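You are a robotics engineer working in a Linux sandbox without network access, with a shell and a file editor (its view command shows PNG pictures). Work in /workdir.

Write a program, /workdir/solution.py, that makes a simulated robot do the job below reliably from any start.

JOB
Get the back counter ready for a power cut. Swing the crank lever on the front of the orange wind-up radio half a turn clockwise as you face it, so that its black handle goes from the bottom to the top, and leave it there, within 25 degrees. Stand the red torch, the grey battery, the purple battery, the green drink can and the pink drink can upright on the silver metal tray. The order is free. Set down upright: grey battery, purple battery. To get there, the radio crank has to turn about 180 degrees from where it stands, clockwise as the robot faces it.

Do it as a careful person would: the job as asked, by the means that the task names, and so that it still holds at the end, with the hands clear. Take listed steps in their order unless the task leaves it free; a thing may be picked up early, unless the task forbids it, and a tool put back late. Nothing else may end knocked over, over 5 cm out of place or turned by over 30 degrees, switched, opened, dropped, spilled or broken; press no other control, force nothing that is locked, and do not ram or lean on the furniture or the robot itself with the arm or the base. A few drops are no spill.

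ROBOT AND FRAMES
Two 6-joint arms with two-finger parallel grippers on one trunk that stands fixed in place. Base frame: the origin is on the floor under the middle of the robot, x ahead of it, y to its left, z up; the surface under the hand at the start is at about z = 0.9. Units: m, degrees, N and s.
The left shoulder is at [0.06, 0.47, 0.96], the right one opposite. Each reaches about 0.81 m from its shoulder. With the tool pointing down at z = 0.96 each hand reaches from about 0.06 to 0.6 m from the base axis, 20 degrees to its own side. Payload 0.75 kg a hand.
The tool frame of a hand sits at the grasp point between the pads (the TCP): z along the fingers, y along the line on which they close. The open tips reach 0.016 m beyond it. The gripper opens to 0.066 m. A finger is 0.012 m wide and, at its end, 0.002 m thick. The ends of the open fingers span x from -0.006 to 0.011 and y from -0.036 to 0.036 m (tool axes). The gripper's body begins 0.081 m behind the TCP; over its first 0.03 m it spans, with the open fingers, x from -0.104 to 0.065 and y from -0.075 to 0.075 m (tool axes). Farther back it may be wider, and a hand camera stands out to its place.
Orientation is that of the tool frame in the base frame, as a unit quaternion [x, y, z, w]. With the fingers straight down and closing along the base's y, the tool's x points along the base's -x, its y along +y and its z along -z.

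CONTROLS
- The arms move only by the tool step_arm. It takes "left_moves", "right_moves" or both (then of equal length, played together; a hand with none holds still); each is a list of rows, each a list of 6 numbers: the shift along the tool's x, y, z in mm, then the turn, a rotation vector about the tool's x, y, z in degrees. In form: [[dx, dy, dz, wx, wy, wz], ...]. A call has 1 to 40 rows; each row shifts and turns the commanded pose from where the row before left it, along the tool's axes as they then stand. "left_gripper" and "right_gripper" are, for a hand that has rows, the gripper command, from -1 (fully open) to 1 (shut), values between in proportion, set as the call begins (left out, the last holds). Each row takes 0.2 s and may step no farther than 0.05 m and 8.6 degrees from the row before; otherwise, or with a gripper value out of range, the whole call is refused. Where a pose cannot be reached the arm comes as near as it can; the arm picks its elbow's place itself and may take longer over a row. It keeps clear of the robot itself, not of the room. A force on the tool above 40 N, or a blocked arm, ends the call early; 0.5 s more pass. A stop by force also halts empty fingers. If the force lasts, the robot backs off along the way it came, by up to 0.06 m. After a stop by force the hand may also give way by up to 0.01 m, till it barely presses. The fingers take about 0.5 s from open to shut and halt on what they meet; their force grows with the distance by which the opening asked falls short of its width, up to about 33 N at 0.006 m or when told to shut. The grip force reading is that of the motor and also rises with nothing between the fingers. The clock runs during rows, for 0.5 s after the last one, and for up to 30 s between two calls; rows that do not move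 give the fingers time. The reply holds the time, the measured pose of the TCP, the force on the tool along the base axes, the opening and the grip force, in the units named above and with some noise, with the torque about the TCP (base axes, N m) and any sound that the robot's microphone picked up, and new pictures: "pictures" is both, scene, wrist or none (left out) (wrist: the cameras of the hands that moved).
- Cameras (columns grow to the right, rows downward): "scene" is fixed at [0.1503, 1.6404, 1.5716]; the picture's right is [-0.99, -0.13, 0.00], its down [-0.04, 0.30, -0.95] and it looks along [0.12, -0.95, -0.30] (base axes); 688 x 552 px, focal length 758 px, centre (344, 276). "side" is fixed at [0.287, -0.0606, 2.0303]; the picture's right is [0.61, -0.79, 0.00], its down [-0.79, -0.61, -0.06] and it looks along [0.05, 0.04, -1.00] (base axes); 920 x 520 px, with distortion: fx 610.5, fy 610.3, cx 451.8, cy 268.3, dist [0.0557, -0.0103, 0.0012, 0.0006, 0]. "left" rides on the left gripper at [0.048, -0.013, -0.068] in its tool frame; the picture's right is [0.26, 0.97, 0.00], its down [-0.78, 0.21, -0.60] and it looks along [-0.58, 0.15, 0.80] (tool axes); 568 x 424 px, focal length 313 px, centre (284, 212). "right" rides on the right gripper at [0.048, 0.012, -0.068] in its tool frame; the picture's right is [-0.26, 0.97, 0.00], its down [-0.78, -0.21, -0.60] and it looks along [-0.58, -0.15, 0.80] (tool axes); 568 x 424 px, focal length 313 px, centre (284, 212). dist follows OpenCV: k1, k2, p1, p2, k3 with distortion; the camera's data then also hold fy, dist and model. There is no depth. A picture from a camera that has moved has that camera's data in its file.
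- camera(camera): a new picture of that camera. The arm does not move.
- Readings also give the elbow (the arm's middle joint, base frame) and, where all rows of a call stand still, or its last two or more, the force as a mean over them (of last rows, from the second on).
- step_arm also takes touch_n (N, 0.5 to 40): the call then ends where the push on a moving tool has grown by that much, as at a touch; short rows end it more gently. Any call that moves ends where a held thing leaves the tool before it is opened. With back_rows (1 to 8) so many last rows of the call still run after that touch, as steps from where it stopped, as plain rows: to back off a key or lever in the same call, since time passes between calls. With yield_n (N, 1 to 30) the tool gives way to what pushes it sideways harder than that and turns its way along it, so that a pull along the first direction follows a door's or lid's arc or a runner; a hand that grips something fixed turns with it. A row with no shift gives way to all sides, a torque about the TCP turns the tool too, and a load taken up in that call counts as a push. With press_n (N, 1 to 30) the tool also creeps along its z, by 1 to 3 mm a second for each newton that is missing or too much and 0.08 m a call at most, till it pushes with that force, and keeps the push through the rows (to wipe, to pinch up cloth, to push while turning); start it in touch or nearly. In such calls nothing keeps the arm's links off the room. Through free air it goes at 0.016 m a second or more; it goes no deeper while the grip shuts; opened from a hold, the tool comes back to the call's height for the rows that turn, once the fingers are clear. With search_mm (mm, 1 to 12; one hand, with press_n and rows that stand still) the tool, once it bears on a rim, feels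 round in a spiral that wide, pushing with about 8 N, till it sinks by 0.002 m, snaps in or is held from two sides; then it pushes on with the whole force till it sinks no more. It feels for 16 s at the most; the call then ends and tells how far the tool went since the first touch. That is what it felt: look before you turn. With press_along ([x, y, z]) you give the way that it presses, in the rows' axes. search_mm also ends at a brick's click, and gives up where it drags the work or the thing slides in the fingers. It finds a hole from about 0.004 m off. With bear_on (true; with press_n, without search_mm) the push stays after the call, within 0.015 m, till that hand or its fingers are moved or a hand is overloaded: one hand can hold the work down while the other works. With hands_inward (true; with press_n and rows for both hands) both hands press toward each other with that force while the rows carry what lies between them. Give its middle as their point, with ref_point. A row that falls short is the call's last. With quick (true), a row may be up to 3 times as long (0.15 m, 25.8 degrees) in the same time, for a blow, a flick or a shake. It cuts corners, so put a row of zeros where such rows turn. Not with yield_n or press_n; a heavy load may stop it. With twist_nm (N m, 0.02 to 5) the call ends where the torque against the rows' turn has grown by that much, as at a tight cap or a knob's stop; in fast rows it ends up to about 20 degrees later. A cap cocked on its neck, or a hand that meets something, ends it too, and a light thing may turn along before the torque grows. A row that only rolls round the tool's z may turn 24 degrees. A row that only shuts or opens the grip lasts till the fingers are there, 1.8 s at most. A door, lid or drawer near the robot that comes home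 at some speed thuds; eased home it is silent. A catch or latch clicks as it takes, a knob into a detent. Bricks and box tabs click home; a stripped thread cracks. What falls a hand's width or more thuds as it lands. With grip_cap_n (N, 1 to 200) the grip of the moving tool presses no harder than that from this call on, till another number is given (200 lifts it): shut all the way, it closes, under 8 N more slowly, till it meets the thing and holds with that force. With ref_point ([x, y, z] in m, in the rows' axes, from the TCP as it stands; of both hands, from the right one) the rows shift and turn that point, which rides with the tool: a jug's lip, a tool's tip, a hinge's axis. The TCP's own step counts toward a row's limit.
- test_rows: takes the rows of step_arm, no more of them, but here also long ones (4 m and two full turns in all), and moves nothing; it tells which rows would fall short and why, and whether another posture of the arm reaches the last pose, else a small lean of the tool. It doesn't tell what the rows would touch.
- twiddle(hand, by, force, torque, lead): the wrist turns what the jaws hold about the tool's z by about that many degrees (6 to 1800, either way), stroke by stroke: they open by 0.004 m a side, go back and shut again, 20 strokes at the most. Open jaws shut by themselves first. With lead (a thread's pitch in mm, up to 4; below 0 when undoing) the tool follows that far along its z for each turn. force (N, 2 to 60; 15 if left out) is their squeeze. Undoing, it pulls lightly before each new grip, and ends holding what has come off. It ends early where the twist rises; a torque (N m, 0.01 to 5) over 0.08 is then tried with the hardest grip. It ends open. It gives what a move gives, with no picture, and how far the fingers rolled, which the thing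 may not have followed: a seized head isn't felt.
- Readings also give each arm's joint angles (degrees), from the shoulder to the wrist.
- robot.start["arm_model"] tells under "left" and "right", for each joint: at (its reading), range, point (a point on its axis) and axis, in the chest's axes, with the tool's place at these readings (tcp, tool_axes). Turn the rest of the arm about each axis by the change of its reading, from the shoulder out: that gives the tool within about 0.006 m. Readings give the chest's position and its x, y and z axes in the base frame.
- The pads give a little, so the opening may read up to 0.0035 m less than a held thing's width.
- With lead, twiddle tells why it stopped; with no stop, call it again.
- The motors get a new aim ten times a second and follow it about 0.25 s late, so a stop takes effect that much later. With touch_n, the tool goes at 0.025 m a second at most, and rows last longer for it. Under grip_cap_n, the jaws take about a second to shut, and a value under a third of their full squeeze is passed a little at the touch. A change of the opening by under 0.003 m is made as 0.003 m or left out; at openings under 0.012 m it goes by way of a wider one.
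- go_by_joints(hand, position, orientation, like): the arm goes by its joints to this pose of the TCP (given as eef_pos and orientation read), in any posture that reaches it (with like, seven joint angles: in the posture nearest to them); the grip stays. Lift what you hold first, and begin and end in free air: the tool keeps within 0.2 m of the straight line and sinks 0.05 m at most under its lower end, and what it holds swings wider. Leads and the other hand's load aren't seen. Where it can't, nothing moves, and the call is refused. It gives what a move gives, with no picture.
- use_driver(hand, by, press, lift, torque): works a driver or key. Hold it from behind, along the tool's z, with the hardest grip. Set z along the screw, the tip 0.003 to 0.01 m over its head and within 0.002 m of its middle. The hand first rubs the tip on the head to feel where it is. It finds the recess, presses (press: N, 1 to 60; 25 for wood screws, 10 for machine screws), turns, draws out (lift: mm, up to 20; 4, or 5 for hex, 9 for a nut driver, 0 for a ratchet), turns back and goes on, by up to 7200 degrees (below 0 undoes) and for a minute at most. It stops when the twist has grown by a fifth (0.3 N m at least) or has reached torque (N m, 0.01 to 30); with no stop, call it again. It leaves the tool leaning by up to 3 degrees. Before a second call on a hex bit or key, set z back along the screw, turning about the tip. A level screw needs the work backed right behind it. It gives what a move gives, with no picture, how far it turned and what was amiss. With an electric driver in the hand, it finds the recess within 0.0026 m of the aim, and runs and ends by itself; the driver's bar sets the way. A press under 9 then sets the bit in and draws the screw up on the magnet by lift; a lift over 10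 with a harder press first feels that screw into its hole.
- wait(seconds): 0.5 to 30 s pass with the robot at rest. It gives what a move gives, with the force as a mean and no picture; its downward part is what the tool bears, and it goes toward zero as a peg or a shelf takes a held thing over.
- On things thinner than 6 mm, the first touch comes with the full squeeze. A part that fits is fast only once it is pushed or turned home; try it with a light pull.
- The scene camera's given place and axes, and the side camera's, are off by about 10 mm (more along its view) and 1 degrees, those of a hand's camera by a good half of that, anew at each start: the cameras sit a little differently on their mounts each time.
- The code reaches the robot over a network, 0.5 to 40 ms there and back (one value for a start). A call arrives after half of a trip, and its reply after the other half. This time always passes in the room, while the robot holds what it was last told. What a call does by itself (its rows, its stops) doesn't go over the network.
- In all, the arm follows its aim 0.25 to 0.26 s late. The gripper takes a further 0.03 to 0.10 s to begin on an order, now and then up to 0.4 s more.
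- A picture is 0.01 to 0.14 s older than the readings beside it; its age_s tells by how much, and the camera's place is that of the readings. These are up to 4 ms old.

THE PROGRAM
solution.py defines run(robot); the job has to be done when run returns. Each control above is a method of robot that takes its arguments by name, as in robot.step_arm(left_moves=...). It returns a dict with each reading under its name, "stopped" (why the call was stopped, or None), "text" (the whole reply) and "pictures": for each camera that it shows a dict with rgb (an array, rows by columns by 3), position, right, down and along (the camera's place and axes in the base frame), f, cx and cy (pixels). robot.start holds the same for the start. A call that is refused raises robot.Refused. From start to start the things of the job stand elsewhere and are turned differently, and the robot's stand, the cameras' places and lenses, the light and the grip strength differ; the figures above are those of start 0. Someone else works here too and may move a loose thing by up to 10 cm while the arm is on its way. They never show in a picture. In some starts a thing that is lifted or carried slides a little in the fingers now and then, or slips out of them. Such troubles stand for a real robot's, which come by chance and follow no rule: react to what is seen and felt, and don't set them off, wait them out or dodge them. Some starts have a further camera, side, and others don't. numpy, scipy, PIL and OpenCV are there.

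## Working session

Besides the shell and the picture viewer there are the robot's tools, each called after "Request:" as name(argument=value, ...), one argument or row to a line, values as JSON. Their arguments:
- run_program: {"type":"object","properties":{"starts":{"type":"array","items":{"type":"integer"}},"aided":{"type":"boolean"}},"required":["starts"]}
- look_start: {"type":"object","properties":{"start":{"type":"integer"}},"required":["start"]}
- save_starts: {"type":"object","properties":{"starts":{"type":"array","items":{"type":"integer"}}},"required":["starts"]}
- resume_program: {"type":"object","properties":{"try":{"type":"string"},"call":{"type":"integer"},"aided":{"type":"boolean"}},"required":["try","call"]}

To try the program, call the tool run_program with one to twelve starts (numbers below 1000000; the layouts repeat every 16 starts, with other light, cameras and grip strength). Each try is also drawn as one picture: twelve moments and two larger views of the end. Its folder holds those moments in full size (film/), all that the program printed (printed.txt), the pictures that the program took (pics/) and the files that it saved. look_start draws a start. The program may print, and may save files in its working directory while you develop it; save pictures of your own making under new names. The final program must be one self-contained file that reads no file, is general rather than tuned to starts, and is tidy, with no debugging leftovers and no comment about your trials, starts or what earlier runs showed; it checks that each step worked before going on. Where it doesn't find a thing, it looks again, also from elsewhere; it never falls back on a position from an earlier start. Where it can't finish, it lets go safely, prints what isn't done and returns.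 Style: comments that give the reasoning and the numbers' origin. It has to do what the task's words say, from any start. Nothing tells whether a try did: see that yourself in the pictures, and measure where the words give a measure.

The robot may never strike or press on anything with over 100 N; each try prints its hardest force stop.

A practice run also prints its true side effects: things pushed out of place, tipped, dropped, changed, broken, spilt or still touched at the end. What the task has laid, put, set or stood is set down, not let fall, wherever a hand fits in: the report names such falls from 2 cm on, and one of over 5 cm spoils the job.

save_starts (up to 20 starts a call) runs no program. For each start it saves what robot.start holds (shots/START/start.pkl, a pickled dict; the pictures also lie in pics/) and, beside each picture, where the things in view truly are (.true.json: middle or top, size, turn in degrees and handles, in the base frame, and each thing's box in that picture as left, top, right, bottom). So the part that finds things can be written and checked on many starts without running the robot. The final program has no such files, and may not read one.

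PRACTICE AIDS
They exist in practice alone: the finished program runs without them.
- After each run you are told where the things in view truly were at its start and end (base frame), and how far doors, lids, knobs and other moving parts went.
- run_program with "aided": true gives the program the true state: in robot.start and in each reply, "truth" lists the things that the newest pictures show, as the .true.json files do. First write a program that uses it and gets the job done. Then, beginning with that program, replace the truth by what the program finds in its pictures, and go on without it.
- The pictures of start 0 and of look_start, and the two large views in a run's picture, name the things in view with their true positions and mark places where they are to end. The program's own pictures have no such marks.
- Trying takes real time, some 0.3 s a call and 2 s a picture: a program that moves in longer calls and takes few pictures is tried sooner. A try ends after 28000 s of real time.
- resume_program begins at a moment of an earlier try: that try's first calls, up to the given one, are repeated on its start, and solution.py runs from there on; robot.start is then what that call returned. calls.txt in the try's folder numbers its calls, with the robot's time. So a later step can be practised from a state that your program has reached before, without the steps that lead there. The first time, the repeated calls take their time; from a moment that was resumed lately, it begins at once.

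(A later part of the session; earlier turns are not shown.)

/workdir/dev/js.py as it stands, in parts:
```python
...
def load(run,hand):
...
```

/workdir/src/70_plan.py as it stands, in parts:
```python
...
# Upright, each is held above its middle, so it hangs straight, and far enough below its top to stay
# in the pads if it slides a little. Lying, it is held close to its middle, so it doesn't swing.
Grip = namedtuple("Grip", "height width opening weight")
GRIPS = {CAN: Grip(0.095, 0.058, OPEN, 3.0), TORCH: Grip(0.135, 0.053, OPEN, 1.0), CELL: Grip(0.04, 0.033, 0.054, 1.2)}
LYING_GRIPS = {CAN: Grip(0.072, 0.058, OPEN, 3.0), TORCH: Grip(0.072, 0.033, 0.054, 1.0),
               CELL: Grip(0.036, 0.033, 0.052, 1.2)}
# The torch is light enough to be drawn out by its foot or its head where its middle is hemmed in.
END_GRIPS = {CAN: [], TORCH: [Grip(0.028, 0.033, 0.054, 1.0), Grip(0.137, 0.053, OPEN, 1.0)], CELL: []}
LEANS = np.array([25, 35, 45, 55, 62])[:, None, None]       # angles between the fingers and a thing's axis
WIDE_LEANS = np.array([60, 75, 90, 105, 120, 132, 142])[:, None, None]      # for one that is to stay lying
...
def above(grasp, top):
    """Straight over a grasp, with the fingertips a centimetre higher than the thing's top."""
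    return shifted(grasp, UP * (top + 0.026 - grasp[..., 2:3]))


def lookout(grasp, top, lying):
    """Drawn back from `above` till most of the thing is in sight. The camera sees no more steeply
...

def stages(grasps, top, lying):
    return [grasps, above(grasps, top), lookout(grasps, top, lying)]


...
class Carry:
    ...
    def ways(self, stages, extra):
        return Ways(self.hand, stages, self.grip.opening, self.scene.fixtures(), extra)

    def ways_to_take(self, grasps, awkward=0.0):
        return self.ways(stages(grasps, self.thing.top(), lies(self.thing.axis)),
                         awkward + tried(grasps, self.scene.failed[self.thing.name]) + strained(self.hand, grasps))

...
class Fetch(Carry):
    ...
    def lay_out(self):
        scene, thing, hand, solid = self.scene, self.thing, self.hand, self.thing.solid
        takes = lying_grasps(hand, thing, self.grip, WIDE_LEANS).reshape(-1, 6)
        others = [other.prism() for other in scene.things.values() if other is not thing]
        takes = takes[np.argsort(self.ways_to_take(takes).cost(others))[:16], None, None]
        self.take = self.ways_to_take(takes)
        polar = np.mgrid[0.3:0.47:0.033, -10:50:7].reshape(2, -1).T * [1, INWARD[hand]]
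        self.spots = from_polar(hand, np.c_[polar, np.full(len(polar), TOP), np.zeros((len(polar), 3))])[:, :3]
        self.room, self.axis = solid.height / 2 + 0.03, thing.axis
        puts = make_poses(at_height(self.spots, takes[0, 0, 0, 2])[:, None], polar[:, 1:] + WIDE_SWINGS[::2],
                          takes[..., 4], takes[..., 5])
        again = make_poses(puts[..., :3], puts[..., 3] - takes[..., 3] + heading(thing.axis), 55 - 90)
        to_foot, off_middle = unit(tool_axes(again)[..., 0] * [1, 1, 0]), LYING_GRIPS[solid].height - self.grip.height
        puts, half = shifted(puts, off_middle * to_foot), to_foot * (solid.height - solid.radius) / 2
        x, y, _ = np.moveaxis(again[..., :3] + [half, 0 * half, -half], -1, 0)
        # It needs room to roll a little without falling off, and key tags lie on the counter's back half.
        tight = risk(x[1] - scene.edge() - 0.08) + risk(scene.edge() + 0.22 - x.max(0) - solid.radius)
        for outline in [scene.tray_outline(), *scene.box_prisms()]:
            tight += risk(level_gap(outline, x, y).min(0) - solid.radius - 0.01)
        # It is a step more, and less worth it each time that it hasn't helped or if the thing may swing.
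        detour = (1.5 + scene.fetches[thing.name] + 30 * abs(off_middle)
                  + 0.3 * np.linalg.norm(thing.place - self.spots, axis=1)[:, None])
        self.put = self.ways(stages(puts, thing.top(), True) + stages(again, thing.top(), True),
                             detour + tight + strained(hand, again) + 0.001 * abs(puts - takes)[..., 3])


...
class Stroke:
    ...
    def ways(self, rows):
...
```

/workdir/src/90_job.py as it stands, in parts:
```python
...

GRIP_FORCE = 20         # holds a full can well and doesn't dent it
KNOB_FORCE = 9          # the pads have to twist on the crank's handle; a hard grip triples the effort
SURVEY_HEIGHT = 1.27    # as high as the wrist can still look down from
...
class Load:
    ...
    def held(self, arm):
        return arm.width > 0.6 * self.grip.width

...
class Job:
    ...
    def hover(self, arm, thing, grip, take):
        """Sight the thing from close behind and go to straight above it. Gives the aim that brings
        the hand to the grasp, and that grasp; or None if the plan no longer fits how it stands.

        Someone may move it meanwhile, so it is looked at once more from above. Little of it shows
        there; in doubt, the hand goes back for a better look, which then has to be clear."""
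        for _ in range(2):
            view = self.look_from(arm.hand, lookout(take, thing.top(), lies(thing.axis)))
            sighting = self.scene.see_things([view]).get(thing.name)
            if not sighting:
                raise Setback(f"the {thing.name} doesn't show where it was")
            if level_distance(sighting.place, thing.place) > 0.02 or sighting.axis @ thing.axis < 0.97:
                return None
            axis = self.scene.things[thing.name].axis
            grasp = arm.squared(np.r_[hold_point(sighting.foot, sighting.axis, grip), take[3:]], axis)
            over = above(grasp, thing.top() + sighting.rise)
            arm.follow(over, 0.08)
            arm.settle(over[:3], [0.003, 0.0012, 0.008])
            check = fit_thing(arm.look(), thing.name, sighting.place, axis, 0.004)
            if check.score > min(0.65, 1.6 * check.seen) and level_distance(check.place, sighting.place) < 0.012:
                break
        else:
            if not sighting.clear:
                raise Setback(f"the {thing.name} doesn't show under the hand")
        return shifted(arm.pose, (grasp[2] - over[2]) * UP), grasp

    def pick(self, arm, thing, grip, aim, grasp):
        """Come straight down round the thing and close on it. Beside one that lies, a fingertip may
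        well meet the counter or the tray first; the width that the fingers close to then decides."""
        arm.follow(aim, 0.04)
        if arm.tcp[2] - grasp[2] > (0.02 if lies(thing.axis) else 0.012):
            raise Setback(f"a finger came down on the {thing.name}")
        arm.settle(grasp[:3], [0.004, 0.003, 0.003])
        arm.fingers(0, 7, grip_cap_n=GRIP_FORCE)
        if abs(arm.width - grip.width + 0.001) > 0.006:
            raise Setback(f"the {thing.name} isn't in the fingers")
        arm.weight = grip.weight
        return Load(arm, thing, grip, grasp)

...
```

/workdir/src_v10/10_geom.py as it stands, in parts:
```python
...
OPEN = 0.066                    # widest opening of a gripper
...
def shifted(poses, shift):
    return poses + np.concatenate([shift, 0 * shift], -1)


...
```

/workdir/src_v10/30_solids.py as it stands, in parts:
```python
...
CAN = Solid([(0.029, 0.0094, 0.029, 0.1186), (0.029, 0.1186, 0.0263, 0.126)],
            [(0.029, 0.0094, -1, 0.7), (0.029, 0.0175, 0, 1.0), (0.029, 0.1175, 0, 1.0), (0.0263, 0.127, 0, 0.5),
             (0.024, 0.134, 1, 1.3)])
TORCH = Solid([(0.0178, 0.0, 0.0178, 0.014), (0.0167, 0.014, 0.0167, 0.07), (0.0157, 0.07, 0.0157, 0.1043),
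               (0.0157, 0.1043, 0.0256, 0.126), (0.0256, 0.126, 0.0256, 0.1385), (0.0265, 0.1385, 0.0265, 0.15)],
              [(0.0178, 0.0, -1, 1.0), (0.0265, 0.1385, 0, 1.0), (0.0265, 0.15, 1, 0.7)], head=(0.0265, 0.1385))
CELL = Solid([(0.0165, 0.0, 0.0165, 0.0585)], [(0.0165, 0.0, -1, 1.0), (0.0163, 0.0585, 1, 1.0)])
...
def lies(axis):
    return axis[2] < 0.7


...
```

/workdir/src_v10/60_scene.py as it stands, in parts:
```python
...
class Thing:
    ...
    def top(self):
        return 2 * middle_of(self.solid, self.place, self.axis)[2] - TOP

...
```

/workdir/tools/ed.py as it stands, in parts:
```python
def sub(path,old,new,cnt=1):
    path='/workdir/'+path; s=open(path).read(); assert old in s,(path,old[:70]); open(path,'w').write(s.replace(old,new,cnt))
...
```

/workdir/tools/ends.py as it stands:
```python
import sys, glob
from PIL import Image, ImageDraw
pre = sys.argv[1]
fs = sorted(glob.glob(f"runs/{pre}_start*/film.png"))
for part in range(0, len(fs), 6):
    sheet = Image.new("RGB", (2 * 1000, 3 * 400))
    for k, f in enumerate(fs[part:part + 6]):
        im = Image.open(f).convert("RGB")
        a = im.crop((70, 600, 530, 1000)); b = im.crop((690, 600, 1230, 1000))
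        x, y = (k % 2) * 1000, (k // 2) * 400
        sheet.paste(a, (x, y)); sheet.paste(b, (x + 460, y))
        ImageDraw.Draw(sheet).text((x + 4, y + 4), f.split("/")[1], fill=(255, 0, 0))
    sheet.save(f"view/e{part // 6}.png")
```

Request:
run_program(
  starts=[1000,1001,1003,1005,1009,1010],
  aided=true,
)

```text
start 1000: the program ran to its end; ended at 738 s after 309 calls; force stops 0; side effects: none; picture: runs/042_start1000/film.png
truly, at the start (base frame, m): radio crank middle [0.707, 0.14, 0.961], turned to 0.0 degrees (shut 0.0, open 360.0); torch battery middle [0.504, -0.3, 0.93], turned 107.0 degrees; baking tray middle [0.484, -0.008, 0.909], turned -5.0 degrees; torch middle [0.334, -0.369, 0.975], turned 44.0 degrees; torch battery middle [0.467, -0.229, 0.93], turned -177.0 degrees; drink can middle [0.331, 0.406, 0.967], turned 176.0 degrees; drink can middle [0.42, 0.23, 0.967], turned 32.0 degrees; pod key middle [0.616, 0.494, 0.904], turned -90.0 degrees; pod key middle [0.616, 0.437, 0.904], turned -84.0 degrees
truly, at the end (base frame, m): radio crank middle [0.707, 0.14, 0.961], turned to 0.0 degrees (shut 0.0, open 360.0); torch battery middle [0.566, -0.071, 0.934], turned -162.0 degrees; baking tray middle [0.484, -0.008, 0.909], turned -5.0 degrees; torch middle [0.469, -0.073, 0.979], turned 31.0 degrees; torch battery middle [0.38, -0.07, 0.934], turned -98.0 degrees; drink can middle [0.384, 0.037, 0.971], turned 137.0 degrees; drink can middle [0.508, 0.028, 0.971], turned 37.0 degrees
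truly, parts that move: radio crank turns from 0 (shut) to 360 (open) degrees: 0 at the start, 0 to 0 on the way, 0 at the end; wind-up radio power switch turns from 0 (shut) to 90 (open) degrees: 0 at the start, 0 to 0 on the way, 0 at the end; sweets cupboard door turns from 0 (shut) to 92 (open) degrees: 0 at the start, 0 to 0 on the way, 0 at the end
The purple battery has slid 22 mm in the fingers.
Setback (red torch): dropped by the test
The red torch has slid 7 mm in the fingers.
Setback (red torch): the red torch doesn't show where it was
The green can has slid 4 mm in the fingers.
Setback (red torch): the red torch doesn't show where it was
Done: the crank is at the top and the things are on the tray.
calls 310 time 738.2 cpu 125

start 1001: the program ran to its end; ended at 739 s after 283 calls; force stops 0; side effects: none; picture: runs/042_start1001/film.png
truly, at the start (base frame, m): radio crank middle [0.657, 0.04, 0.961], turned to 0.0 degrees (shut 0.0, open 360.0); torch battery middle [0.464, -0.27, 0.93], turned -125.0 degrees; baking tray middle [0.453, -0.009, 0.909], turned 162.0 degrees; torch middle [0.442, -0.361, 0.975], turned 6.0 degrees; torch battery middle [0.54, -0.308, 0.93], turned 175.0 degrees; drink can middle [0.35, 0.389, 0.967], turned 136.0 degrees; drink can middle [0.479, 0.392, 0.967], turned 95.0 degrees; wind-up radio power switch middle [0.67, 0.15, 1.035], turned to 0.0 degrees (shut 0.0, open 90.0); pod key middle [0.612, 0.33, 0.904], turned -72.0 degrees
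truly, at the end (base frame, m): radio crank middle [0.657, 0.04, 0.961], turned to 0.0 degrees (shut 0.0, open 360.0); torch battery middle [0.371, -0.051, 0.934], turned -67.0 degrees; baking tray middle [0.453, -0.009, 0.909], turned 162.0 degrees; torch middle [0.459, -0.073, 0.979], turned -88.0 degrees; torch battery middle [0.518, -0.099, 0.934], turned -132.0 degrees; drink can middle [0.489, 0.015, 0.971], turned 89.0 degrees; drink can middle [0.372, 0.054, 0.971], turned 53.0 degrees
truly, parts that move: radio crank turns from 0 (shut) to 360 (open) degrees: 0 at the start, 0 to 0 on the way, 0 at the end; wind-up radio power switch turns from 0 (shut) to 90 (open) degrees: 0 at the start, 0 to 0 on the way, 0 at the end
Setback (red torch): dropped by the test
Setback (red torch): there is no safe way to take the red torch
Setback (red torch): there is no safe way to take the red torch
The red torch has slid 33 mm in the fingers.
Setback (red torch): the red torch doesn't show where it was
Done: the crank is at the top and the things are on the tray.
calls 284 time 738.9 cpu 137

start 1003: the program ran to its end; ended at 536 s after 229 calls; force stops 0; side effects: none; picture: runs/042_start1003/film.png
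truly, at the start (base frame, m): radio crank middle [0.707, -0.06, 0.961], turned to 0.0 degrees (shut 0.0, open 360.0); torch battery middle [0.504, -0.425, 0.93], turned -14.0 degrees; baking tray middle [0.481, -0.014, 0.909], turned 8.0 degrees; torch middle [0.474, -0.337, 0.975], turned -178.0 degrees; torch battery middle [0.547, -0.265, 0.93], turned -126.0 degrees; drink can middle [0.361, 0.348, 0.967], turned 121.0 degrees; drink can middle [0.393, 0.243, 0.967], turned 161.0 degrees; pod key middle [0.615, 0.265, 0.904], turned -72.0 degrees; pod key middle [0.616, 0.321, 0.904], turned -78.0 degrees
truly, at the end (base frame, m): radio crank middle [0.707, -0.06, 0.961], turned to 0.0 degrees (shut 0.0, open 360.0); torch battery middle [0.356, -0.057, 0.934], turned 4.0 degrees; baking tray middle [0.481, -0.014, 0.909], turned 8.0 degrees; torch middle [0.479, -0.081, 0.979], turned -162.0 degrees; torch battery middle [0.575, -0.064, 0.934], turned -141.0 degrees; drink can middle [0.406, 0.012, 0.971], turned 119.0 degrees; drink can middle [0.532, 0.031, 0.971], turned 77.0 degrees
truly, parts that move: radio crank turns from 0 (shut) to 360 (open) degrees: 0 at the start, 0 to 0 on the way, 0 at the end; wind-up radio power switch turns from 0 (shut) to 90 (open) degrees: 0 at the start, 0 to 0 on the way, 0 at the end
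Setback (red torch): dropped by the test
Setback (red torch): stopped in row 6 (right hand): the held thing left the tool; the commanded pose is now the measured one
Done: the crank is at the top and the things are on the tray.
calls 230 time 536.1 cpu 96

start 1005: the program ran to its end; ended at 775 s after 322 calls; force stops 0; side effects: none; picture: runs/042_start1005/film.png
truly, at the start (base frame, m): radio crank middle [0.707, 0.09, 0.961], turned to 0.0 degrees (shut 0.0, open 360.0); torch battery middle [0.55, -0.272, 0.93], turned -109.0 degrees; baking tray middle [0.486, 0.162, 0.909], turned 19.0 degrees; torch middle [0.511, -0.193, 0.975], turned -20.0 degrees; torch battery middle [0.59, -0.151, 0.93], turned -27.0 degrees; drink can middle [0.358, 0.552, 0.967], turned 108.0 degrees; drink can middle [0.414, 0.413, 0.967], turned -176.0 degrees; wind-up radio power switch middle [0.72, 0.2, 1.035], turned to 0.0 degrees (shut 0.0, open 90.0); pod key middle [0.615, 0.448, 0.904], turned -72.0 degrees
truly, at the end (base frame, m): radio crank middle [0.707, 0.09, 0.961], turned to 0.0 degrees (shut 0.0, open 360.0); torch battery middle [0.37, 0.106, 0.934], turned -51.0 degrees; baking tray middle [0.477, 0.2, 0.909], turned 10.0 degrees; torch middle [0.335, 0.242, 0.979], turned 94.0 degrees; torch battery middle [0.463, 0.121, 0.934], turned 15.0 degrees; drink can middle [0.405, 0.225, 0.971], turned 57.0 degrees; drink can middle [0.559, 0.258, 0.971], turned 115.0 degrees
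truly, parts that move: radio crank turns from 0 (shut) to 360 (open) degrees: 0 at the start, 0 to 0 on the way, 0 at the end; wind-up radio power switch turns from 0 (shut) to 90 (open) degrees: 0 at the start, 0 to 0 on the way, 0 at the end; petty cash box lid turns from 0 (shut) to 105 (open) degrees: -0 at the start, -0 to -0 on the way, -0 at the end
Setback (red torch): dropped by the test
Setback (purple battery): the purple battery had to be put back
Done: the crank is at the top and the things are on the tray.
calls 323 time 775.2 cpu 130

start 1009: the program ran to its end; ended at 740 s after 307 calls; force stops 0; side effects: none; picture: runs/042_start1009/film.png
truly, at the start (base frame, m): radio crank middle [0.707, -0.16, 0.961], turned to 0.0 degrees (shut 0.0, open 360.0); torch battery middle [0.499, -0.315, 0.93], turned 85.0 degrees; baking tray middle [0.462, -0.105, 0.909], turned 3.0 degrees; torch middle [0.362, -0.361, 0.975], turned 51.0 degrees; torch battery middle [0.56, -0.293, 0.93], turned -6.0 degrees; drink can middle [0.393, 0.206, 0.967], turned -157.0 degrees; drink can middle [0.559, 0.103, 0.967], turned -95.0 degrees; pod key middle [0.615, 0.237, 0.904], turned -72.0 degrees; pod key middle [0.616, 0.293, 0.904], turned -78.0 degrees
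truly, at the end (base frame, m): radio crank middle [0.707, -0.16, 0.961], turned to 0.0 degrees (shut 0.0, open 360.0); torch battery middle [0.368, -0.175, 0.934], turned 124.0 degrees; baking tray middle [0.462, -0.105, 0.909], turned 3.0 degrees; torch middle [0.465, -0.177, 0.979], turned -175.0 degrees; torch battery middle [0.556, -0.174, 0.934], turned 19.0 degrees; drink can middle [0.363, -0.075, 0.971], turned -164.0 degrees; drink can middle [0.486, -0.077, 0.971], turned -66.0 degrees
truly, parts that move: radio crank turns from 0 (shut) to 360 (open) degrees: 0 at the start, 0 to 0 on the way, 0 at the end; wind-up radio power switch turns from 0 (shut) to 90 (open) degrees: 0 at the start, 0 to 0 on the way, 0 at the end; pod key cabinet door turns from 0 (shut) to 105 (open) degrees: 0 at the start, 0 to 0 on the way, 0 at the end
Setback (red torch): dropped by the test
Setback (red torch): the red torch doesn't show where it was
Done: the crank is at the top and the things are on the tray.
calls 308 time 739.6 cpu 128

start 1010: the program ran to its end; ended at 782 s after 327 calls; force stops 0; side effects: none; picture: runs/042_start1010/film.png
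truly, at the start (base frame, m): radio crank middle [0.707, -0.16, 0.961], turned to 0.0 degrees (shut 0.0, open 360.0); torch battery middle [0.519, -0.614, 0.93], turned -22.0 degrees; baking tray middle [0.408, -0.135, 0.909], turned -87.0 degrees; torch middle [0.41, -0.465, 0.975], turned -179.0 degrees; torch battery middle [0.596, -0.366, 0.93], turned -98.0 degrees; drink can middle [0.389, 0.263, 0.967], turned 38.0 degrees; drink can middle [0.363, 0.148, 0.967], turned 133.0 degrees; pod key middle [0.586, 0.3, 0.904], turned -90.0 degrees; pod key middle [0.586, 0.243, 0.904], turned -84.0 degrees; petty cash box lid middle [0.723, 0.62, 0.976], turned to -0.0 degrees (shut 0.0, open 105.0); pod key middle [0.586, 0.186, 0.904], turned -78.0 degrees; petty cash box middle [0.725, 0.62, 0.926], turned -90.0 degrees; silver coin middle [0.585, 0.8, 0.901], turned 90.0 degrees; pod key middle [0.585, 0.13, 0.904], turned -72.0 degrees
truly, at the end (base frame, m): radio crank middle [0.707, -0.16, 0.961], turned to 0.0 degrees (shut 0.0, open 360.0); torch battery middle [0.345, -0.201, 0.934], turned 73.0 degrees; baking tray middle [0.408, -0.135, 0.909], turned -87.0 degrees; torch middle [0.34, -0.26, 0.979], turned -86.0 degrees; torch battery middle [0.443, -0.264, 0.934], turned -51.0 degrees; drink can middle [0.367, -0.046, 0.971], turned 28.0 degrees; drink can middle [0.441, -0.142, 0.971], turned 63.0 degrees
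truly, parts that move: radio crank turns from 0 (shut) to 360 (open) degrees: 0 at the start, 0 to 0 on the way, 0 at the end; petty cash box lid turns from 0 (shut) to 105 (open) degrees: -0 at the start, -0 to -0 on the way, -0 at the end; wind-up radio power switch turns from 0 (shut) to 90 (open) degrees: 0 at the start, 0 to 0 on the way, 0 at the end
Setback (red torch): dropped by the test
Setback (pink can): the pink can doesn't show under the hand
The grey battery has slid 5 mm in the fingers.
Setback (red torch): the red torch doesn't show where it was
The red torch has slid 9 mm in the fingers.
Done: the crank is at the top and the things are on the tray.
calls 328 time 782.1 cpu 143
```

```bash
cd /workdir && for s in 1000 1003 1005 1009; do echo == $s; awk '/TIPPED/{f=1} f' runs/042_start$s/trace.txt | awk '/PLAN \[.red/{t=1; p=$0; next} /PLAN/{t=0} /picked/&&t{print p} (t&&/in hand|contact/)||/TIPPED|SETBACK/{print} /see red torch/&&t{print}' | cut -c1-150 | sed -e 's/bias.*//' -e 's/seen.*at/at/' | head -42; done
```

```text
== 1000
[124] TIPPED red torch [ 0.374 -0.374  0.9  ] [-0.188  0.284  0.94 ]
[124] SETBACK dropped by the test
[138] see red torch 1.12 at (346.0 -294.9) err (-2.5 3.2) tilt 86 LIES 108 5 
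[141] see red torch 1.02 at (345.1 -296.2) err (-3.3 1.2) tilt 86 LIES 107 6 
[138] PLAN ['red tor 3.38', 'green l 0.14'] [  0.36   -0.339   0.923 107.813 -25.285   0.   ] [  0.388  -0.22    0.923 -28.    -25.285   0.   ]
[150] in hand (958.7) true (942.0) tilt 102
[154] in hand (955.6) true (939.0) tilt 100
[156] in hand (955.6) true (939.0) tilt 100
[165] contact (1.0)
[170] see red torch 1.13 at (424.3 -243.3) err (1.1 1.5) tilt 86 LIES -29 5 
[172] see red torch 1.02 at (424.1 -243.1) err (-2.2 3.4) tilt 86 LIES -30 5 
[175] SETBACK the red torch doesn't show where it was
[187] see red torch 1.01 at (425.7 -246.8) err (-2.2 3.3) tilt 86 LIES -30 5 
[220] see red torch 1.02 at (425.1 -244.9) err (-2.1 2.6) tilt 86 LIES -31 5 
[223] SETBACK the red torch doesn't show where it was
[235] see red torch 1.02 at (425.7 -247.2) err (-2.6 2.7) tilt 86 LIES -30 5 
[237] see red torch 1.01 at (425.1 -245.1) err (-1.5 2.9) tilt 86 LIES -31 5 
[240] see red torch 1.19 at (426.8 -245.5) err (1.5 0.3) tilt 86 LIES -30 4 
[237] PLAN ['red tor 4.75'] [  0.478  -0.277   0.932 -30.601 -10.195   0.   ] [  0.484  -0.272   0.932 -28.    -10.195   0.   ]
[249] in hand (957.4) true (956.0) tilt 85
[251] in hand (954.9) true (954.0) tilt 84
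[253] in hand (954.9) true (954.0) tilt 84
[263] contact (-4.3)
[268] see red torch 1.16 at (428.7 -241.7) err (1.3 0.9) tilt 86 LIES -30 4 
[270] see red torch 1.01 at (427.6 -240.9) err (-1.7 3.0) tilt 86 LIES -30 5 
[273] see red torch 1.10 at (428.1 -240.9) err (1.6 1.0) tilt 86 LIES -30 4 
[270] PLAN ['red tor 0.36'] [  0.425  -0.239   0.926 -30.478 -29.876   0.   ] [ 0.476 -0.069  0.972 73.981 55.     0.   ]
[282] in hand (956.1) true (957.0) tilt 87
[285] in hand (992.6) true (994.0) tilt 59
[288] in hand (1006.3) true (1005.0) tilt 3
[295] contact (7.5)
[300] see red torch 0.98 at (472.4 -71.4) err (1.4 0.6) tilt 0 axis [-0.2 -0.1] 
[306] see red torch 1.05 at (472.1 -71.9) err (1.0 4.2) tilt 0 axis [0.4 0.3] 
== 1003
[95] TIPPED red torch [ 0.419 -0.208  0.9  ] [ 0.118 -0.317  0.941]
[95] SETBACK dropped by the test
[109] see red torch 1.13 at (421.2 -210.6) err (0.2 0.4) tilt 0 axis [ 0.2 -0.3] 
[112] see red torch 1.07 at (423.0 -213.1) err (4.1 -5.8) tilt 0 axis [0.3 0.4] 
[109] PLAN ['red tor 0.26', 'purpler 0.18', 'grey br 0.32'] [ 0.421 -0.211  1.035 20.682 55.     0.   ] [ 0.576 -0.064  1.035 53.194 55.     0.   ]
[119] SETBACK stopped in row 6 (right hand): the held thing left the tool; the commanded pose is now the measured one
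[132] see red torch 1.13 at (434.9 -208.0) err (-0.3 -1.3) tilt 0 axis [ 0.1 -0.5] 
[194] see red torch 1.12 at (434.0 -206.6) err (-0.7 -1.7) tilt 0 axis [ 0.1 -0.3] 
[197] see red torch 1.11 at (435.6 -206.5) err (2.7 -2.5) tilt 0 axis [ 0. -0.] 
[194] PLAN ['red tor 0.16'] [ 0.434 -0.207  1.035 35.158 45.     0.   ] [ 0.484 -0.077  1.035 57.832 45.     0.   ]
[205] in hand (1006.4) true (1009.0) tilt 0
[207] in hand (1007.8) true (1010.0) tilt 0
[209] in hand (1003.7) true (1004.0) tilt 1
[216] contact (5.8)
[221] see red torch 1.08 at (482.4 -80.5) err (1.5 -1.5) tilt 0 axis [ 0.1 -0.9] 
[227] see red torch 1.07 at (481.4 -80.9) err (1.2 -0.4) tilt 0 axis [ 0.2 -0.1] 
== 1005
[32] TIPPED red torch [0.318 0.098 0.9  ] [0.232 0.314 0.921]
[32] SETBACK dropped by the test
[73] see red torch 1.05 at (428.9 96.2) err (0.8 2.5) tilt 86 LIES 32 5 
[76] see red torch 0.96 at (429.9 98.6) err (3.6 8.2) tilt 86 LIES 32 3 
[73] PLAN ['red tol 3.57', 'purpler 0.34', 'grey br 0.28', 'green l 0.38'] [ 0.389  0.071  0.923 32.327 34.518  0.   ] [ 0.39   0.367  0.923 49.    34
[84] in hand (959.5) true (949.0) tilt 105
[86] in hand (959.7) true (950.0) tilt 105
[88] in hand (961.0) true (950.0) tilt 109
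[98] contact (-5.3)
[103] see red torch 0.91 at (420.6 401.6) err (-1.7 6.2) tilt 86 LIES 48 3 
[148] SETBACK the purple battery had to be put back
[217] see red torch 0.95 at (422.9 397.0) err (2.2 -1.6) tilt 86 LIES 49 6 
[220] see red torch 1.16 at (423.4 396.4) err (1.8 1.0) tilt 86 LIES 47 4 
[217] PLAN ['red tol 4.59', 'grey br 0.35'] [  0.463   0.443   0.933  48.883 -23.919   0.   ] [  0.455   0.547   0.933  63.    -23.919   0.   ]
[228] in hand (956.1) true (958.0) tilt 87
[230] in hand (952.3) true (954.0) tilt 87
[232] in hand (952.2) true (954.0) tilt 87
[240] contact (-0.1)
[245] see red torch 1.19 at (426.0 492.5) err (1.4 0.6) tilt 86 LIES 62 3 
[277] see red torch 0.93 at (426.0 491.9) err (2.0 -1.4) tilt 86 LIES 63 4 
[280] see red torch 1.11 at (426.0 492.4) err (1.9 0.9) tilt 86 LIES 62 3 
[277] PLAN ['red tol 1.36'] [  0.425   0.489   0.926  63.393 -40.704   0.   ] [  0.34    0.249   0.972 -23.307  45.      0.   ]
[287] in hand (954.2) true (955.0) tilt 87
[290] in hand (1015.3) true (1018.0) tilt 43
[293] in hand (1011.2) true (1013.0) tilt 0
[300] contact (1.7)
[304] see red torch 1.02 at (339.7 246.8) err (2.9 3.5) tilt 0 axis [-0.6 -0.4] 
[322] see red torch 1.08 at (339.0 246.0) err (5.9 -2.7) tilt 0 axis [ 0.9 -0.3] 
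== 1009
[31] TIPPED red torch [ 0.362 -0.282  0.9  ] [ 0.073 -0.328  0.942]
[31] SETBACK dropped by the test
[45] see red torch 0.97 at (373.8 -371.2) err (2.5 -2.6) tilt 86 LIES -82 3 
[49] see red torch 1.09 at (369.9 -371.9) err (-2.9 -4.3) tilt 86 LIES -82 6 
[45] PLAN ['red tor 3.16', 'pink cl 0.19', 'green l 0.11', 'grey br 0.28', 'purpler 0.17'] [  0.368  -0.325   0.924  97.593  26.968 180.   ] [  0.461 
[57] in hand (958.5) true (955.0) tilt 87
[60] in hand (960.9) true (956.0) tilt 88
[62] in hand (959.1) true (954.0) tilt 88
[70] contact (-0.0)
[75] see red torch 1.12 at (457.3 -492.0) err (-4.3 -3.1) tilt 86 LIES -92 5 
[175] see red torch 1.03 at (459.3 -492.3) err (-0.3 -2.4) tilt 86 LIES -93 4 
[178] SETBACK the red torch doesn't show where it was
[190] see red torch 1.02 at (461.1 -492.9) err (-0.8 -2.5) tilt 86 LIES -93 4 
[225] see red torch 1.03 at (461.0 -492.6) err (-0.3 -2.4) tilt 86 LIES -93 4 
[228] see red torch 1.22 at (459.4 -494.5) err (-2.3 -5.4) tilt 86 LIES -93 4 
[225] PLAN ['red tor 4.61'] [  0.458  -0.554   0.931 -92.911   4.081   0.   ] [  0.463  -0.507   0.931 -86.      4.081   0.   ]
[237] in hand (954.6) true (957.0) tilt 86
[239] in hand (951.8) true (954.0) tilt 86
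[241] in hand (951.7) true (954.0) tilt 86
[251] contact (-3.0)
[256] see red torch 1.25 at (454.5 -442.9) err (-1.5 -4.9) tilt 86 LIES -85 4 
[258] see red torch 0.99 at (454.4 -442.2) err (0.4 -2.5) tilt 86 LIES -86 4 
[262] see red torch 1.11 at (452.0 -440.9) err (-4.2 -1.8) tilt 86 LIES -84 5 
[258] PLAN ['red tor 0.33'] [  0.454  -0.439   0.926  94.191  40.8   180.   ] [ 0.46  -0.173  0.972 66.58  45.     0.   ]
[270] in hand (952.9) true (956.0) tilt 87
[273] in hand (1004.9) true (1009.0) tilt 55
[276] in hand (1003.9) true (1006.0) tilt 2
[284] contact (5.4)
[289] see red torch 0.99 at (461.3 -173.0) err (-2.1 2.8) tilt 0 axis [ 0.8 -0.6] 
[295] see red torch 1.02 at (464.2 -175.2) err (3.1 -1.7) tilt 0 axis [0.1 0.2] 
[307] see red torch 0.83 at (466.5 -177.2) err (2.2 -1.8) tilt 0 axis [ 0.1 -0.2] 
```

```bash
cd /workdir && python - <<'EOF'
import pickle,numpy as np,cv2
ims=[]
for s,k in ((1000,175),(1009,178),(1000,240)):
    L=pickle.load(open(f'runs/042_start{s}/log.pkl','rb'))
    ims.append(L[k-1][2]['pictures']['right']['rgb'][...,::-1]); del L
cv2.imwrite('view/a.png',cv2.resize(np.hstack(ims),None,fx=.7,fy=.7))
EOF
```

```text
(no output)
```

View /workdir/view/a.png

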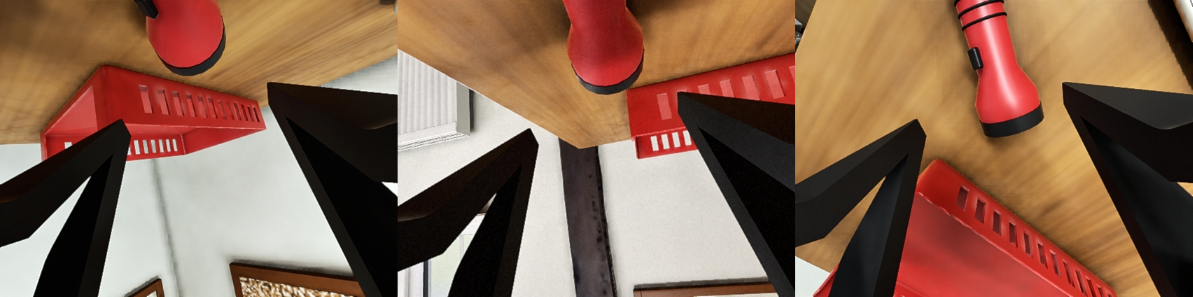

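```bash
cd /workdir && grep -n "GRIP_FORCE\|lookout(\|stages(" src/*.py && PYTHONPATH=tools python - <<'EOF'
from ed import *
p='src/70_plan.py'
sub(p,'''# in the pads if it slides a little. Lying, it is held close to its middle, so it doesn't swing.
Grip = namedtuple("Grip", "height width opening weight")
''','''# in the pads if it slides a little. Lying, it is held close to its middle, so it doesn't swing.
# The usual force holds a full can well and doesn't dent it.
Grip = namedtuple("Grip", "height width opening weight force", defaults=[20])
''')
sub(p,'''# The torch is light enough to be drawn out by its foot or its head where its middle is hemmed in.
END_GRIPS = {CAN: [], TORCH: [Grip(0.028, 0.033, 0.054, 1.0), Grip(0.137, 0.053, OPEN, 1.0)], CELL: []}
''','''# Where the torch's middle is hemmed in, a hard grip can draw it out by its head or, less well, its foot.
END_GRIPS = {CAN: [], TORCH: [Grip(0.137, 0.053, OPEN, 1.0, 33), Grip(0.032, 0.033, 0.054, 1.0, 33)], CELL: []}
''')
sub(p,'''def stages(grasps, top, lying):
''','''def lookout_for(grasp, thing):
    """The lookout on the whole of a thing, whichever part of it is to be held."""
    return lookout(shifted(grasp, (thing.place - grasp[..., :3]) * [1, 1, 0]), thing.top(), lies(thing.axis))


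def stages(grasps, top, lying):
''')
sub(p,'''        return self.ways(stages(grasps, self.thing.top(), lies(self.thing.axis)),''','''        return self.ways([grasps, above(grasps, self.thing.top()), lookout_for(grasps, self.thing)],''')
sub(p,'''30 * abs(off_middle)
''','''max(-25 * off_middle, 60 * off_middle)
''')
p='src/90_job.py'
sub(p,'''GRIP_FORCE = 20         # holds a full can well and doesn't dent it
''','')
sub(p,'grip_cap_n=GRIP_FORCE','grip_cap_n=grip.force')
sub(p,'lookout(take, thing.top(), lies(thing.axis))','lookout_for(take, thing)')
EOF
sed -i 's/^SALT=1/SALT=2/' exp/ends.py; bash tools/exp.sh ends; sed -n 1,26p src/70_plan.py
```

```text
src/70_plan.py:30:def lookout(grasp, top, lying):
src/70_plan.py:40:def stages(grasps, top, lying):
src/70_plan.py:41:    return [grasps, above(grasps, top), lookout(grasps, top, lying)]
src/70_plan.py:113:        return self.ways(stages(grasps, self.thing.top(), lies(self.thing.axis)),
src/70_plan.py:126:        self.put = self.ways([*stages(puts, TOP + solid.height, False), arrival],
src/70_plan.py:176:        self.put = self.ways(stages(puts, thing.top(), True) + stages(again, thing.top(), True),
src/70_plan.py:189:def crank_lookout(pose):
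src/70_plan.py:228:        return Ways(self.hand, [*poses, *backed(poses[[0, -1]], 0.05), crank_lookout(poses[0])], 0.032, self.fixed,
src/90_job.py:4:GRIP_FORCE = 20         # holds a full can well and doesn't dent it
src/90_job.py:217:            sighting = scene.see_radio(self.look_from(arm.hand, crank_lookout(hold)))
src/90_job.py:318:            view = self.look_from(arm.hand, lookout(take, thing.top(), lies(thing.axis)))
src/90_job.py:344:        arm.fingers(0, 7, grip_cap_n=GRIP_FORCE)
src/90_job.py:415:        arm.follow(shifted(lookout(put, top, lies(thing.axis)), SAG * UP), 0.08)
built

# ---------------------------------------------------------------- order, grasps and spots

# How far from its foot a thing is held, its width there, the opening on the way in and its weight.
# Upright, each is held above its middle, so it hangs straight, and far enough below its top to stay
# in the pads if it slides a little. Lying, it is held close to its middle, so it doesn't swing.
# The usual force holds a full can well and doesn't dent it.
Grip = namedtuple("Grip", "height width opening weight force", defaults=[20])
GRIPS = {CAN: Grip(0.095, 0.058, OPEN, 3.0), TORCH: Grip(0.135, 0.053, OPEN, 1.0), CELL: Grip(0.04, 0.033, 0.054, 1.2)}
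LYING_GRIPS = {CAN: Grip(0.072, 0.058, OPEN, 3.0), TORCH: Grip(0.072, 0.033, 0.054, 1.0),
               CELL: Grip(0.036, 0.033, 0.052, 1.2)}
# Where the torch's middle is hemmed in, a hard grip can draw it out by its head or, less well, its foot.
END_GRIPS = {CAN: [], TORCH: [Grip(0.137, 0.053, OPEN, 1.0, 33), Grip(0.032, 0.033, 0.054, 1.0, 33)], CELL: []}
LEANS = np.array([25, 35, 45, 55, 62])[:, None, None]       # angles between the fingers and a thing's axis
WIDE_LEANS = np.array([60, 75, 90, 105, 120, 132, 142])[:, None, None]      # for one that is to stay lying
SWINGS = np.arange(-45, 46, 15)                             # azimuths of the hand, from straight out
WIDE_SWINGS = np.arange(-90, 91, 15)                        # a thing may be hemmed in where it is found
KNOB_OPENING = 0.052
KNOB_HOLD = 0.004       # the handle is held this far beyond the TCP, which spares that much reach
CARRY_HEIGHT = 0.035    # clears the tray's rim of 0.018 though the thing slides a little in the pads
TRAY_FLOOR = np.array([0.18, 0.12])     # half the length and width inside the rim
CRANK = "crank"
Step = namedtuple("Step", "name hand cost take put grip", defaults=[None] * 3)


def above(grasp, top):
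```

Request:
run_program(
  starts=[1000,1002,1004,1006,1007,1009],
  aided=true,
)

```text
start 1000: the program ran to its end; ended at 463 s after 198 calls; force stops 0; side effects: none; picture: runs/043_start1000/film.png
truly, at the start (base frame, m): radio crank middle [0.707, 0.14, 0.961], turned to 0.0 degrees (shut 0.0, open 360.0); torch battery middle [0.504, -0.3, 0.93], turned 107.0 degrees; baking tray middle [0.484, -0.008, 0.909], turned -5.0 degrees; torch middle [0.334, -0.369, 0.975], turned 44.0 degrees; torch battery middle [0.467, -0.229, 0.93], turned -177.0 degrees; drink can middle [0.331, 0.406, 0.967], turned 176.0 degrees; drink can middle [0.42, 0.23, 0.967], turned 32.0 degrees; pod key middle [0.616, 0.494, 0.904], turned -90.0 degrees; pod key middle [0.616, 0.437, 0.904], turned -84.0 degrees
truly, at the end (base frame, m): radio crank middle [0.707, 0.14, 0.961], turned to 0.0 degrees (shut 0.0, open 360.0); torch battery middle [0.564, -0.073, 0.934], turned -162.0 degrees; baking tray middle [0.484, -0.008, 0.909], turned -5.0 degrees; torch middle [0.474, -0.07, 0.979], turned 73.0 degrees; torch battery middle [0.377, -0.061, 0.934], turned -109.0 degrees; drink can middle [0.386, 0.039, 0.971], turned 137.0 degrees; drink can middle [0.509, 0.027, 0.971], turned 37.0 degrees
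truly, parts that move: radio crank turns from 0 (shut) to 360 (open) degrees: 0 at the start, 0 to 0 on the way, 0 at the end; wind-up radio power switch turns from 0 (shut) to 90 (open) degrees: 0 at the start, 0 to 0 on the way, 0 at the end
The purple battery has slid 25 mm in the fingers.
Setback (red torch): dropped by the test
Done: the crank is at the top and the things are on the tray.
calls 199 time 462.7 cpu 76

start 1002: the program ran to its end; ended at 754 s after 319 calls; force stops 0; side effects: none; picture: runs/043_start1002/film.png
truly, at the start (base frame, m): radio crank middle [0.657, 0.09, 0.961], turned to 0.0 degrees (shut 0.0, open 360.0); torch battery middle [0.333, -0.348, 0.93], turned 74.0 degrees; baking tray middle [0.506, -0.01, 0.909], turned -107.0 degrees; torch middle [0.409, -0.344, 0.975], turned 66.0 degrees; torch battery middle [0.479, -0.378, 0.93], turned -158.0 degrees; drink can middle [0.314, 0.366, 0.967], turned -167.0 degrees; drink can middle [0.452, 0.281, 0.967], turned -90.0 degrees; pod key middle [0.565, 0.284, 0.904], turned -72.0 degrees; pod key middle [0.566, 0.34, 0.904], turned -78.0 degrees; wind-up radio power switch middle [0.67, 0.2, 1.035], turned to 0.0 degrees (shut 0.0, open 90.0); pod key middle [0.566, 0.397, 0.904], turned -84.0 degrees
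truly, at the end (base frame, m): radio crank middle [0.657, 0.09, 0.961], turned to 0.0 degrees (shut 0.0, open 360.0); torch battery middle [0.526, -0.04, 0.934], turned 88.0 degrees; baking tray middle [0.506, -0.01, 0.909], turned -107.0 degrees; torch middle [0.401, -0.1, 0.979], turned 65.0 degrees; torch battery middle [0.496, -0.135, 0.934], turned -47.0 degrees; drink can middle [0.498, 0.098, 0.971], turned 160.0 degrees; drink can middle [0.427, -0.017, 0.971], turned -133.0 degrees
truly, parts that move: radio crank turns from 0 (shut) to 360 (open) degrees: 0 at the start, 0 to 0 on the way, 0 at the end; wind-up radio power switch turns from 0 (shut) to 90 (open) degrees: 0 at the start, 0 to 0 on the way, 0 at the end
Setback (red torch): dropped by the test
Setback (red torch): the red torch doesn't show where it was put
Done: the crank is at the top and the things are on the tray.
calls 320 time 753.9 cpu 122

start 1004: the program ran to its end; ended at 780 s after 333 calls; force stops 0; side effects: none; picture: runs/043_start1004/film.png
truly, at the start (base frame, m): radio crank middle [0.657, 0.14, 0.961], turned to 0.0 degrees (shut 0.0, open 360.0); torch battery middle [0.31, -0.302, 0.93], turned 109.0 degrees; baking tray middle [0.487, 0.164, 0.909], turned -178.0 degrees; torch middle [0.361, -0.21, 0.975], turned 24.0 degrees; torch battery middle [0.627, -0.199, 0.93], turned 52.0 degrees; drink can middle [0.319, 0.419, 0.967], turned 1.0 degrees; drink can middle [0.457, 0.412, 0.967], turned -74.0 degrees; wind-up radio power switch middle [0.67, 0.25, 1.035], turned to 0.0 degrees (shut 0.0, open 90.0); pod key middle [0.609, 0.43, 0.904], turned -72.0 degrees
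truly, at the end (base frame, m): radio crank middle [0.657, 0.14, 0.961], turned to 0.0 degrees (shut 0.0, open 360.0); torch battery middle [0.346, 0.16, 0.934], turned 107.0 degrees; baking tray middle [0.487, 0.164, 0.909], turned -178.0 degrees; torch middle [0.472, 0.097, 0.979], turned 113.0 degrees; torch battery middle [0.381, 0.096, 0.934], turned 101.0 degrees; drink can middle [0.439, 0.199, 0.971], turned -23.0 degrees; drink can middle [0.565, 0.202, 0.971], turned -123.0 degrees
truly, parts that move: radio crank turns from 0 (shut) to 360 (open) degrees: 0 at the start, 0 to 0 on the way, 0 at the end; wind-up radio power switch turns from 0 (shut) to 90 (open) degrees: 0 at the start, 0 to 0 on the way, 0 at the end
Setback (red torch): dropped by the test
Setback (red torch): the red torch doesn't show where it was put
Done: the crank is at the top and the things are on the tray.
calls 334 time 779.8 cpu 121

start 1006: the program ran to its end; ended at 837 s after 348 calls; force stops 0; side effects: none; picture: runs/043_start1006/film.png
truly, at the start (base frame, m): radio crank middle [0.657, 0.14, 0.961], turned to 0.0 degrees (shut 0.0, open 360.0); torch battery middle [0.566, -0.308, 0.93], turned 165.0 degrees; baking tray middle [0.44, 0.099, 0.909], turned 149.0 degrees; torch middle [0.411, -0.17, 0.975], turned -66.0 degrees; torch battery middle [0.483, -0.176, 0.93], turned 82.0 degrees; drink can middle [0.37, 0.519, 0.967], turned -3.0 degrees; drink can middle [0.547, 0.45, 0.967], turned 97.0 degrees; wind-up radio power switch middle [0.67, 0.25, 1.035], turned to 0.0 degrees (shut 0.0, open 90.0)
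truly, at the end (base frame, m): radio crank middle [0.657, 0.14, 0.961], turned to 0.0 degrees (shut 0.0, open 360.0); torch battery middle [0.466, 0.005, 0.934], turned 174.0 degrees; baking tray middle [0.44, 0.099, 0.909], turned 149.0 degrees; torch middle [0.428, 0.065, 0.979], turned -28.0 degrees; torch battery middle [0.333, 0.083, 0.934], turned 94.0 degrees; drink can middle [0.399, 0.166, 0.971], turned -54.0 degrees; drink can middle [0.51, 0.102, 0.971], turned 59.0 degrees
truly, parts that move: radio crank turns from 0 (shut) to 360 (open) degrees: 0 at the start, 0 to 0 on the way, 0 at the end; wind-up radio power switch turns from 0 (shut) to 90 (open) degrees: 0 at the start, 0 to 0 on the way, 0 at the end; pod key cabinet door turns from 0 (shut) to 105 (open) degrees: 0 at the start, 0 to 0 on the way, 0 at the end
Setback (red torch): dropped by the test
Setback (red torch): the red torch doesn't show where it was put
The grey battery has slid 9 mm in the fingers.
Setback (grey battery): stopped in row 19 (right hand): the held thing left the tool; the commanded pose is now the measured one
Setback (red torch): the red torch doesn't show where it was put
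Setback (red torch): stopped in row 6 (right hand): the held thing left the tool; the commanded pose is now the measured one
Done: the crank is at the top and the things are on the tray.
calls 349 time 836.8 cpu 157

start 1007: the program ran to its end; ended at 444 s after 201 calls; force stops 0; side effects: none; picture: runs/043_start1007/film.png
truly, at the start (base frame, m): radio crank middle [0.707, -0.16, 0.961], turned to 0.0 degrees (shut 0.0, open 360.0); torch battery middle [0.517, -0.389, 0.93], turned -53.0 degrees; baking tray middle [0.477, -0.062, 0.909], turned -12.0 degrees; torch middle [0.419, -0.373, 0.975], turned 103.0 degrees; torch battery middle [0.624, -0.378, 0.93], turned -148.0 degrees; drink can middle [0.474, 0.19, 0.967], turned 5.0 degrees; drink can middle [0.447, 0.311, 0.967], turned -8.0 degrees; pod key middle [0.616, 0.436, 0.904], turned -90.0 degrees; pod key middle [0.616, 0.379, 0.904], turned -84.0 degrees; pod key middle [0.616, 0.322, 0.904], turned -78.0 degrees; pod key middle [0.615, 0.266, 0.904], turned -72.0 degrees; petty cash box lid middle [0.723, 0.62, 0.976], turned to -0.0 degrees (shut 0.0, open 105.0); petty cash box middle [0.725, 0.62, 0.926], turned -90.0 degrees; wind-up radio power switch middle [0.72, -0.05, 1.035], turned to 0.0 degrees (shut 0.0, open 90.0)
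truly, at the end (base frame, m): radio crank middle [0.707, -0.16, 0.961], turned to 0.0 degrees (shut 0.0, open 360.0); torch battery middle [0.588, -0.101, 0.934], turned 2.0 degrees; baking tray middle [0.477, -0.062, 0.909], turned -12.0 degrees; torch middle [0.366, -0.083, 0.979], turned 165.0 degrees; torch battery middle [0.513, -0.151, 0.934], turned -106.0 degrees; drink can middle [0.506, -0.045, 0.971], turned -73.0 degrees; drink can middle [0.398, 0.021, 0.971], turned -55.0 degrees
truly, parts that move: radio crank turns from 0 (shut) to 360 (open) degrees: 0 at the start, 0 to 0 on the way, 0 at the end; petty cash box lid turns from 0 (shut) to 105 (open) degrees: -0 at the start, -0 to -0 on the way, -0 at the end; wind-up radio power switch turns from 0 (shut) to 90 (open) degrees: 0 at the start, 0 to 0 on the way, 0 at the end
Setback (red torch): dropped by the test
Done: the crank is at the top and the things are on the tray.
calls 202 time 444.2 cpu 72

start 1009: the program ran to its end; ended at 704 s after 295 calls; force stops 0; side effects: none; picture: runs/043_start1009/film.png
truly, at the start (base frame, m): radio crank middle [0.707, -0.16, 0.961], turned to 0.0 degrees (shut 0.0, open 360.0); torch battery middle [0.499, -0.315, 0.93], turned 85.0 degrees; baking tray middle [0.462, -0.105, 0.909], turned 3.0 degrees; torch middle [0.362, -0.361, 0.975], turned 51.0 degrees; torch battery middle [0.56, -0.293, 0.93], turned -6.0 degrees; drink can middle [0.393, 0.206, 0.967], turned -157.0 degrees; drink can middle [0.559, 0.103, 0.967], turned -95.0 degrees; pod key middle [0.615, 0.237, 0.904], turned -72.0 degrees; pod key middle [0.616, 0.293, 0.904], turned -78.0 degrees
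truly, at the end (base frame, m): radio crank middle [0.707, -0.16, 0.961], turned to 0.0 degrees (shut 0.0, open 360.0); torch battery middle [0.363, -0.142, 0.934], turned -160.0 degrees; baking tray middle [0.462, -0.103, 0.909], turned 3.0 degrees; torch middle [0.461, -0.146, 0.979], turned 168.0 degrees; torch battery middle [0.552, -0.14, 0.934], turned -21.0 degrees; drink can middle [0.36, -0.041, 0.971], turned -162.0 degrees; drink can middle [0.482, -0.039, 0.971], turned -139.0 degrees
truly, parts that move: radio crank turns from 0 (shut) to 360 (open) degrees: 0 at the start, 0 to 0 on the way, 0 at the end; wind-up radio power switch turns from 0 (shut) to 90 (open) degrees: 0 at the start, 0 to 0 on the way, 0 at the end; pod key cabinet door turns from 0 (shut) to 105 (open) degrees: 0 at the start, 0 to 0 on the way, 0 at the end
Setback (red torch): dropped by the test
The grey battery has slid 25 mm in the fingers.
The red torch has slid 6 mm in the fingers.
Done: the crank is at the top and the things are on the tray.
calls 296 time 703.9 cpu 115
```

```bash
cd /workdir && for s in 1002 1004 1006 1009; do echo == $s; awk '/TIPPED/{f=1} f' runs/043_start$s/trace.txt | awk '/PLAN \[.red/{t=1; p=$0; next} /PLAN/{t=0} /picked/&&t{sub(/,.*\] \[.*\] \[/,"",p); printf "\n%s :", substr(p,1,28)} t&&/in hand/{printf " %s",$NF} /SETBACK/{printf " | %s",substr($0,1,62)}'; echo; done
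```

```text
== 1002
 | [31] SETBACK dropped by the test
[73] PLAN ['red tor 3.65'  0 : 81 81 80 | [104] SETBACK the red torch doesn't show where it was put
[213] PLAN ['red tor 3.45']  : 85 84 84
[244] PLAN ['red tor 5.26']  : 87 86 86
[278] PLAN ['red tor 0.40']  : 86 78 1
== 1004
 | [126] SETBACK dropped by the test
[140] PLAN ['red tor 3.29'   : 86 86 86 | [168] SETBACK the red torch doesn't show where it was put
[212] PLAN ['red tor 3.28']  : 87 87 87
[244] PLAN ['red tor 5.21']  : 87 87 87
[279] PLAN ['red tor 0.57']  : 90 71 7
== 1006
 | [94] SETBACK dropped by the test
[136] PLAN ['red tor 3.39' 0 : 80 80 76 | [173] SETBACK the red torch doesn't show where it was put | [201] SETBACK stopped in row 19 (right hand): the held thing l
[245] PLAN ['red tor 3.25']  : 87 87 87 | [274] SETBACK the red torch doesn't show where it was put
[288] PLAN ['red tor 3.26']  : | [299] SETBACK stopped in row 6 (right hand): the held thing le
[313] PLAN ['red tor 0.88']  : 86 55 6
== 1009
 | [31] SETBACK dropped by the test
[84] PLAN ['red tor 3.48' 0. : 87 83 83
[117] PLAN ['red tor 5.18'   : 101 103 103
[213] PLAN ['red tor 0.27' 0 : 86 60 1
```

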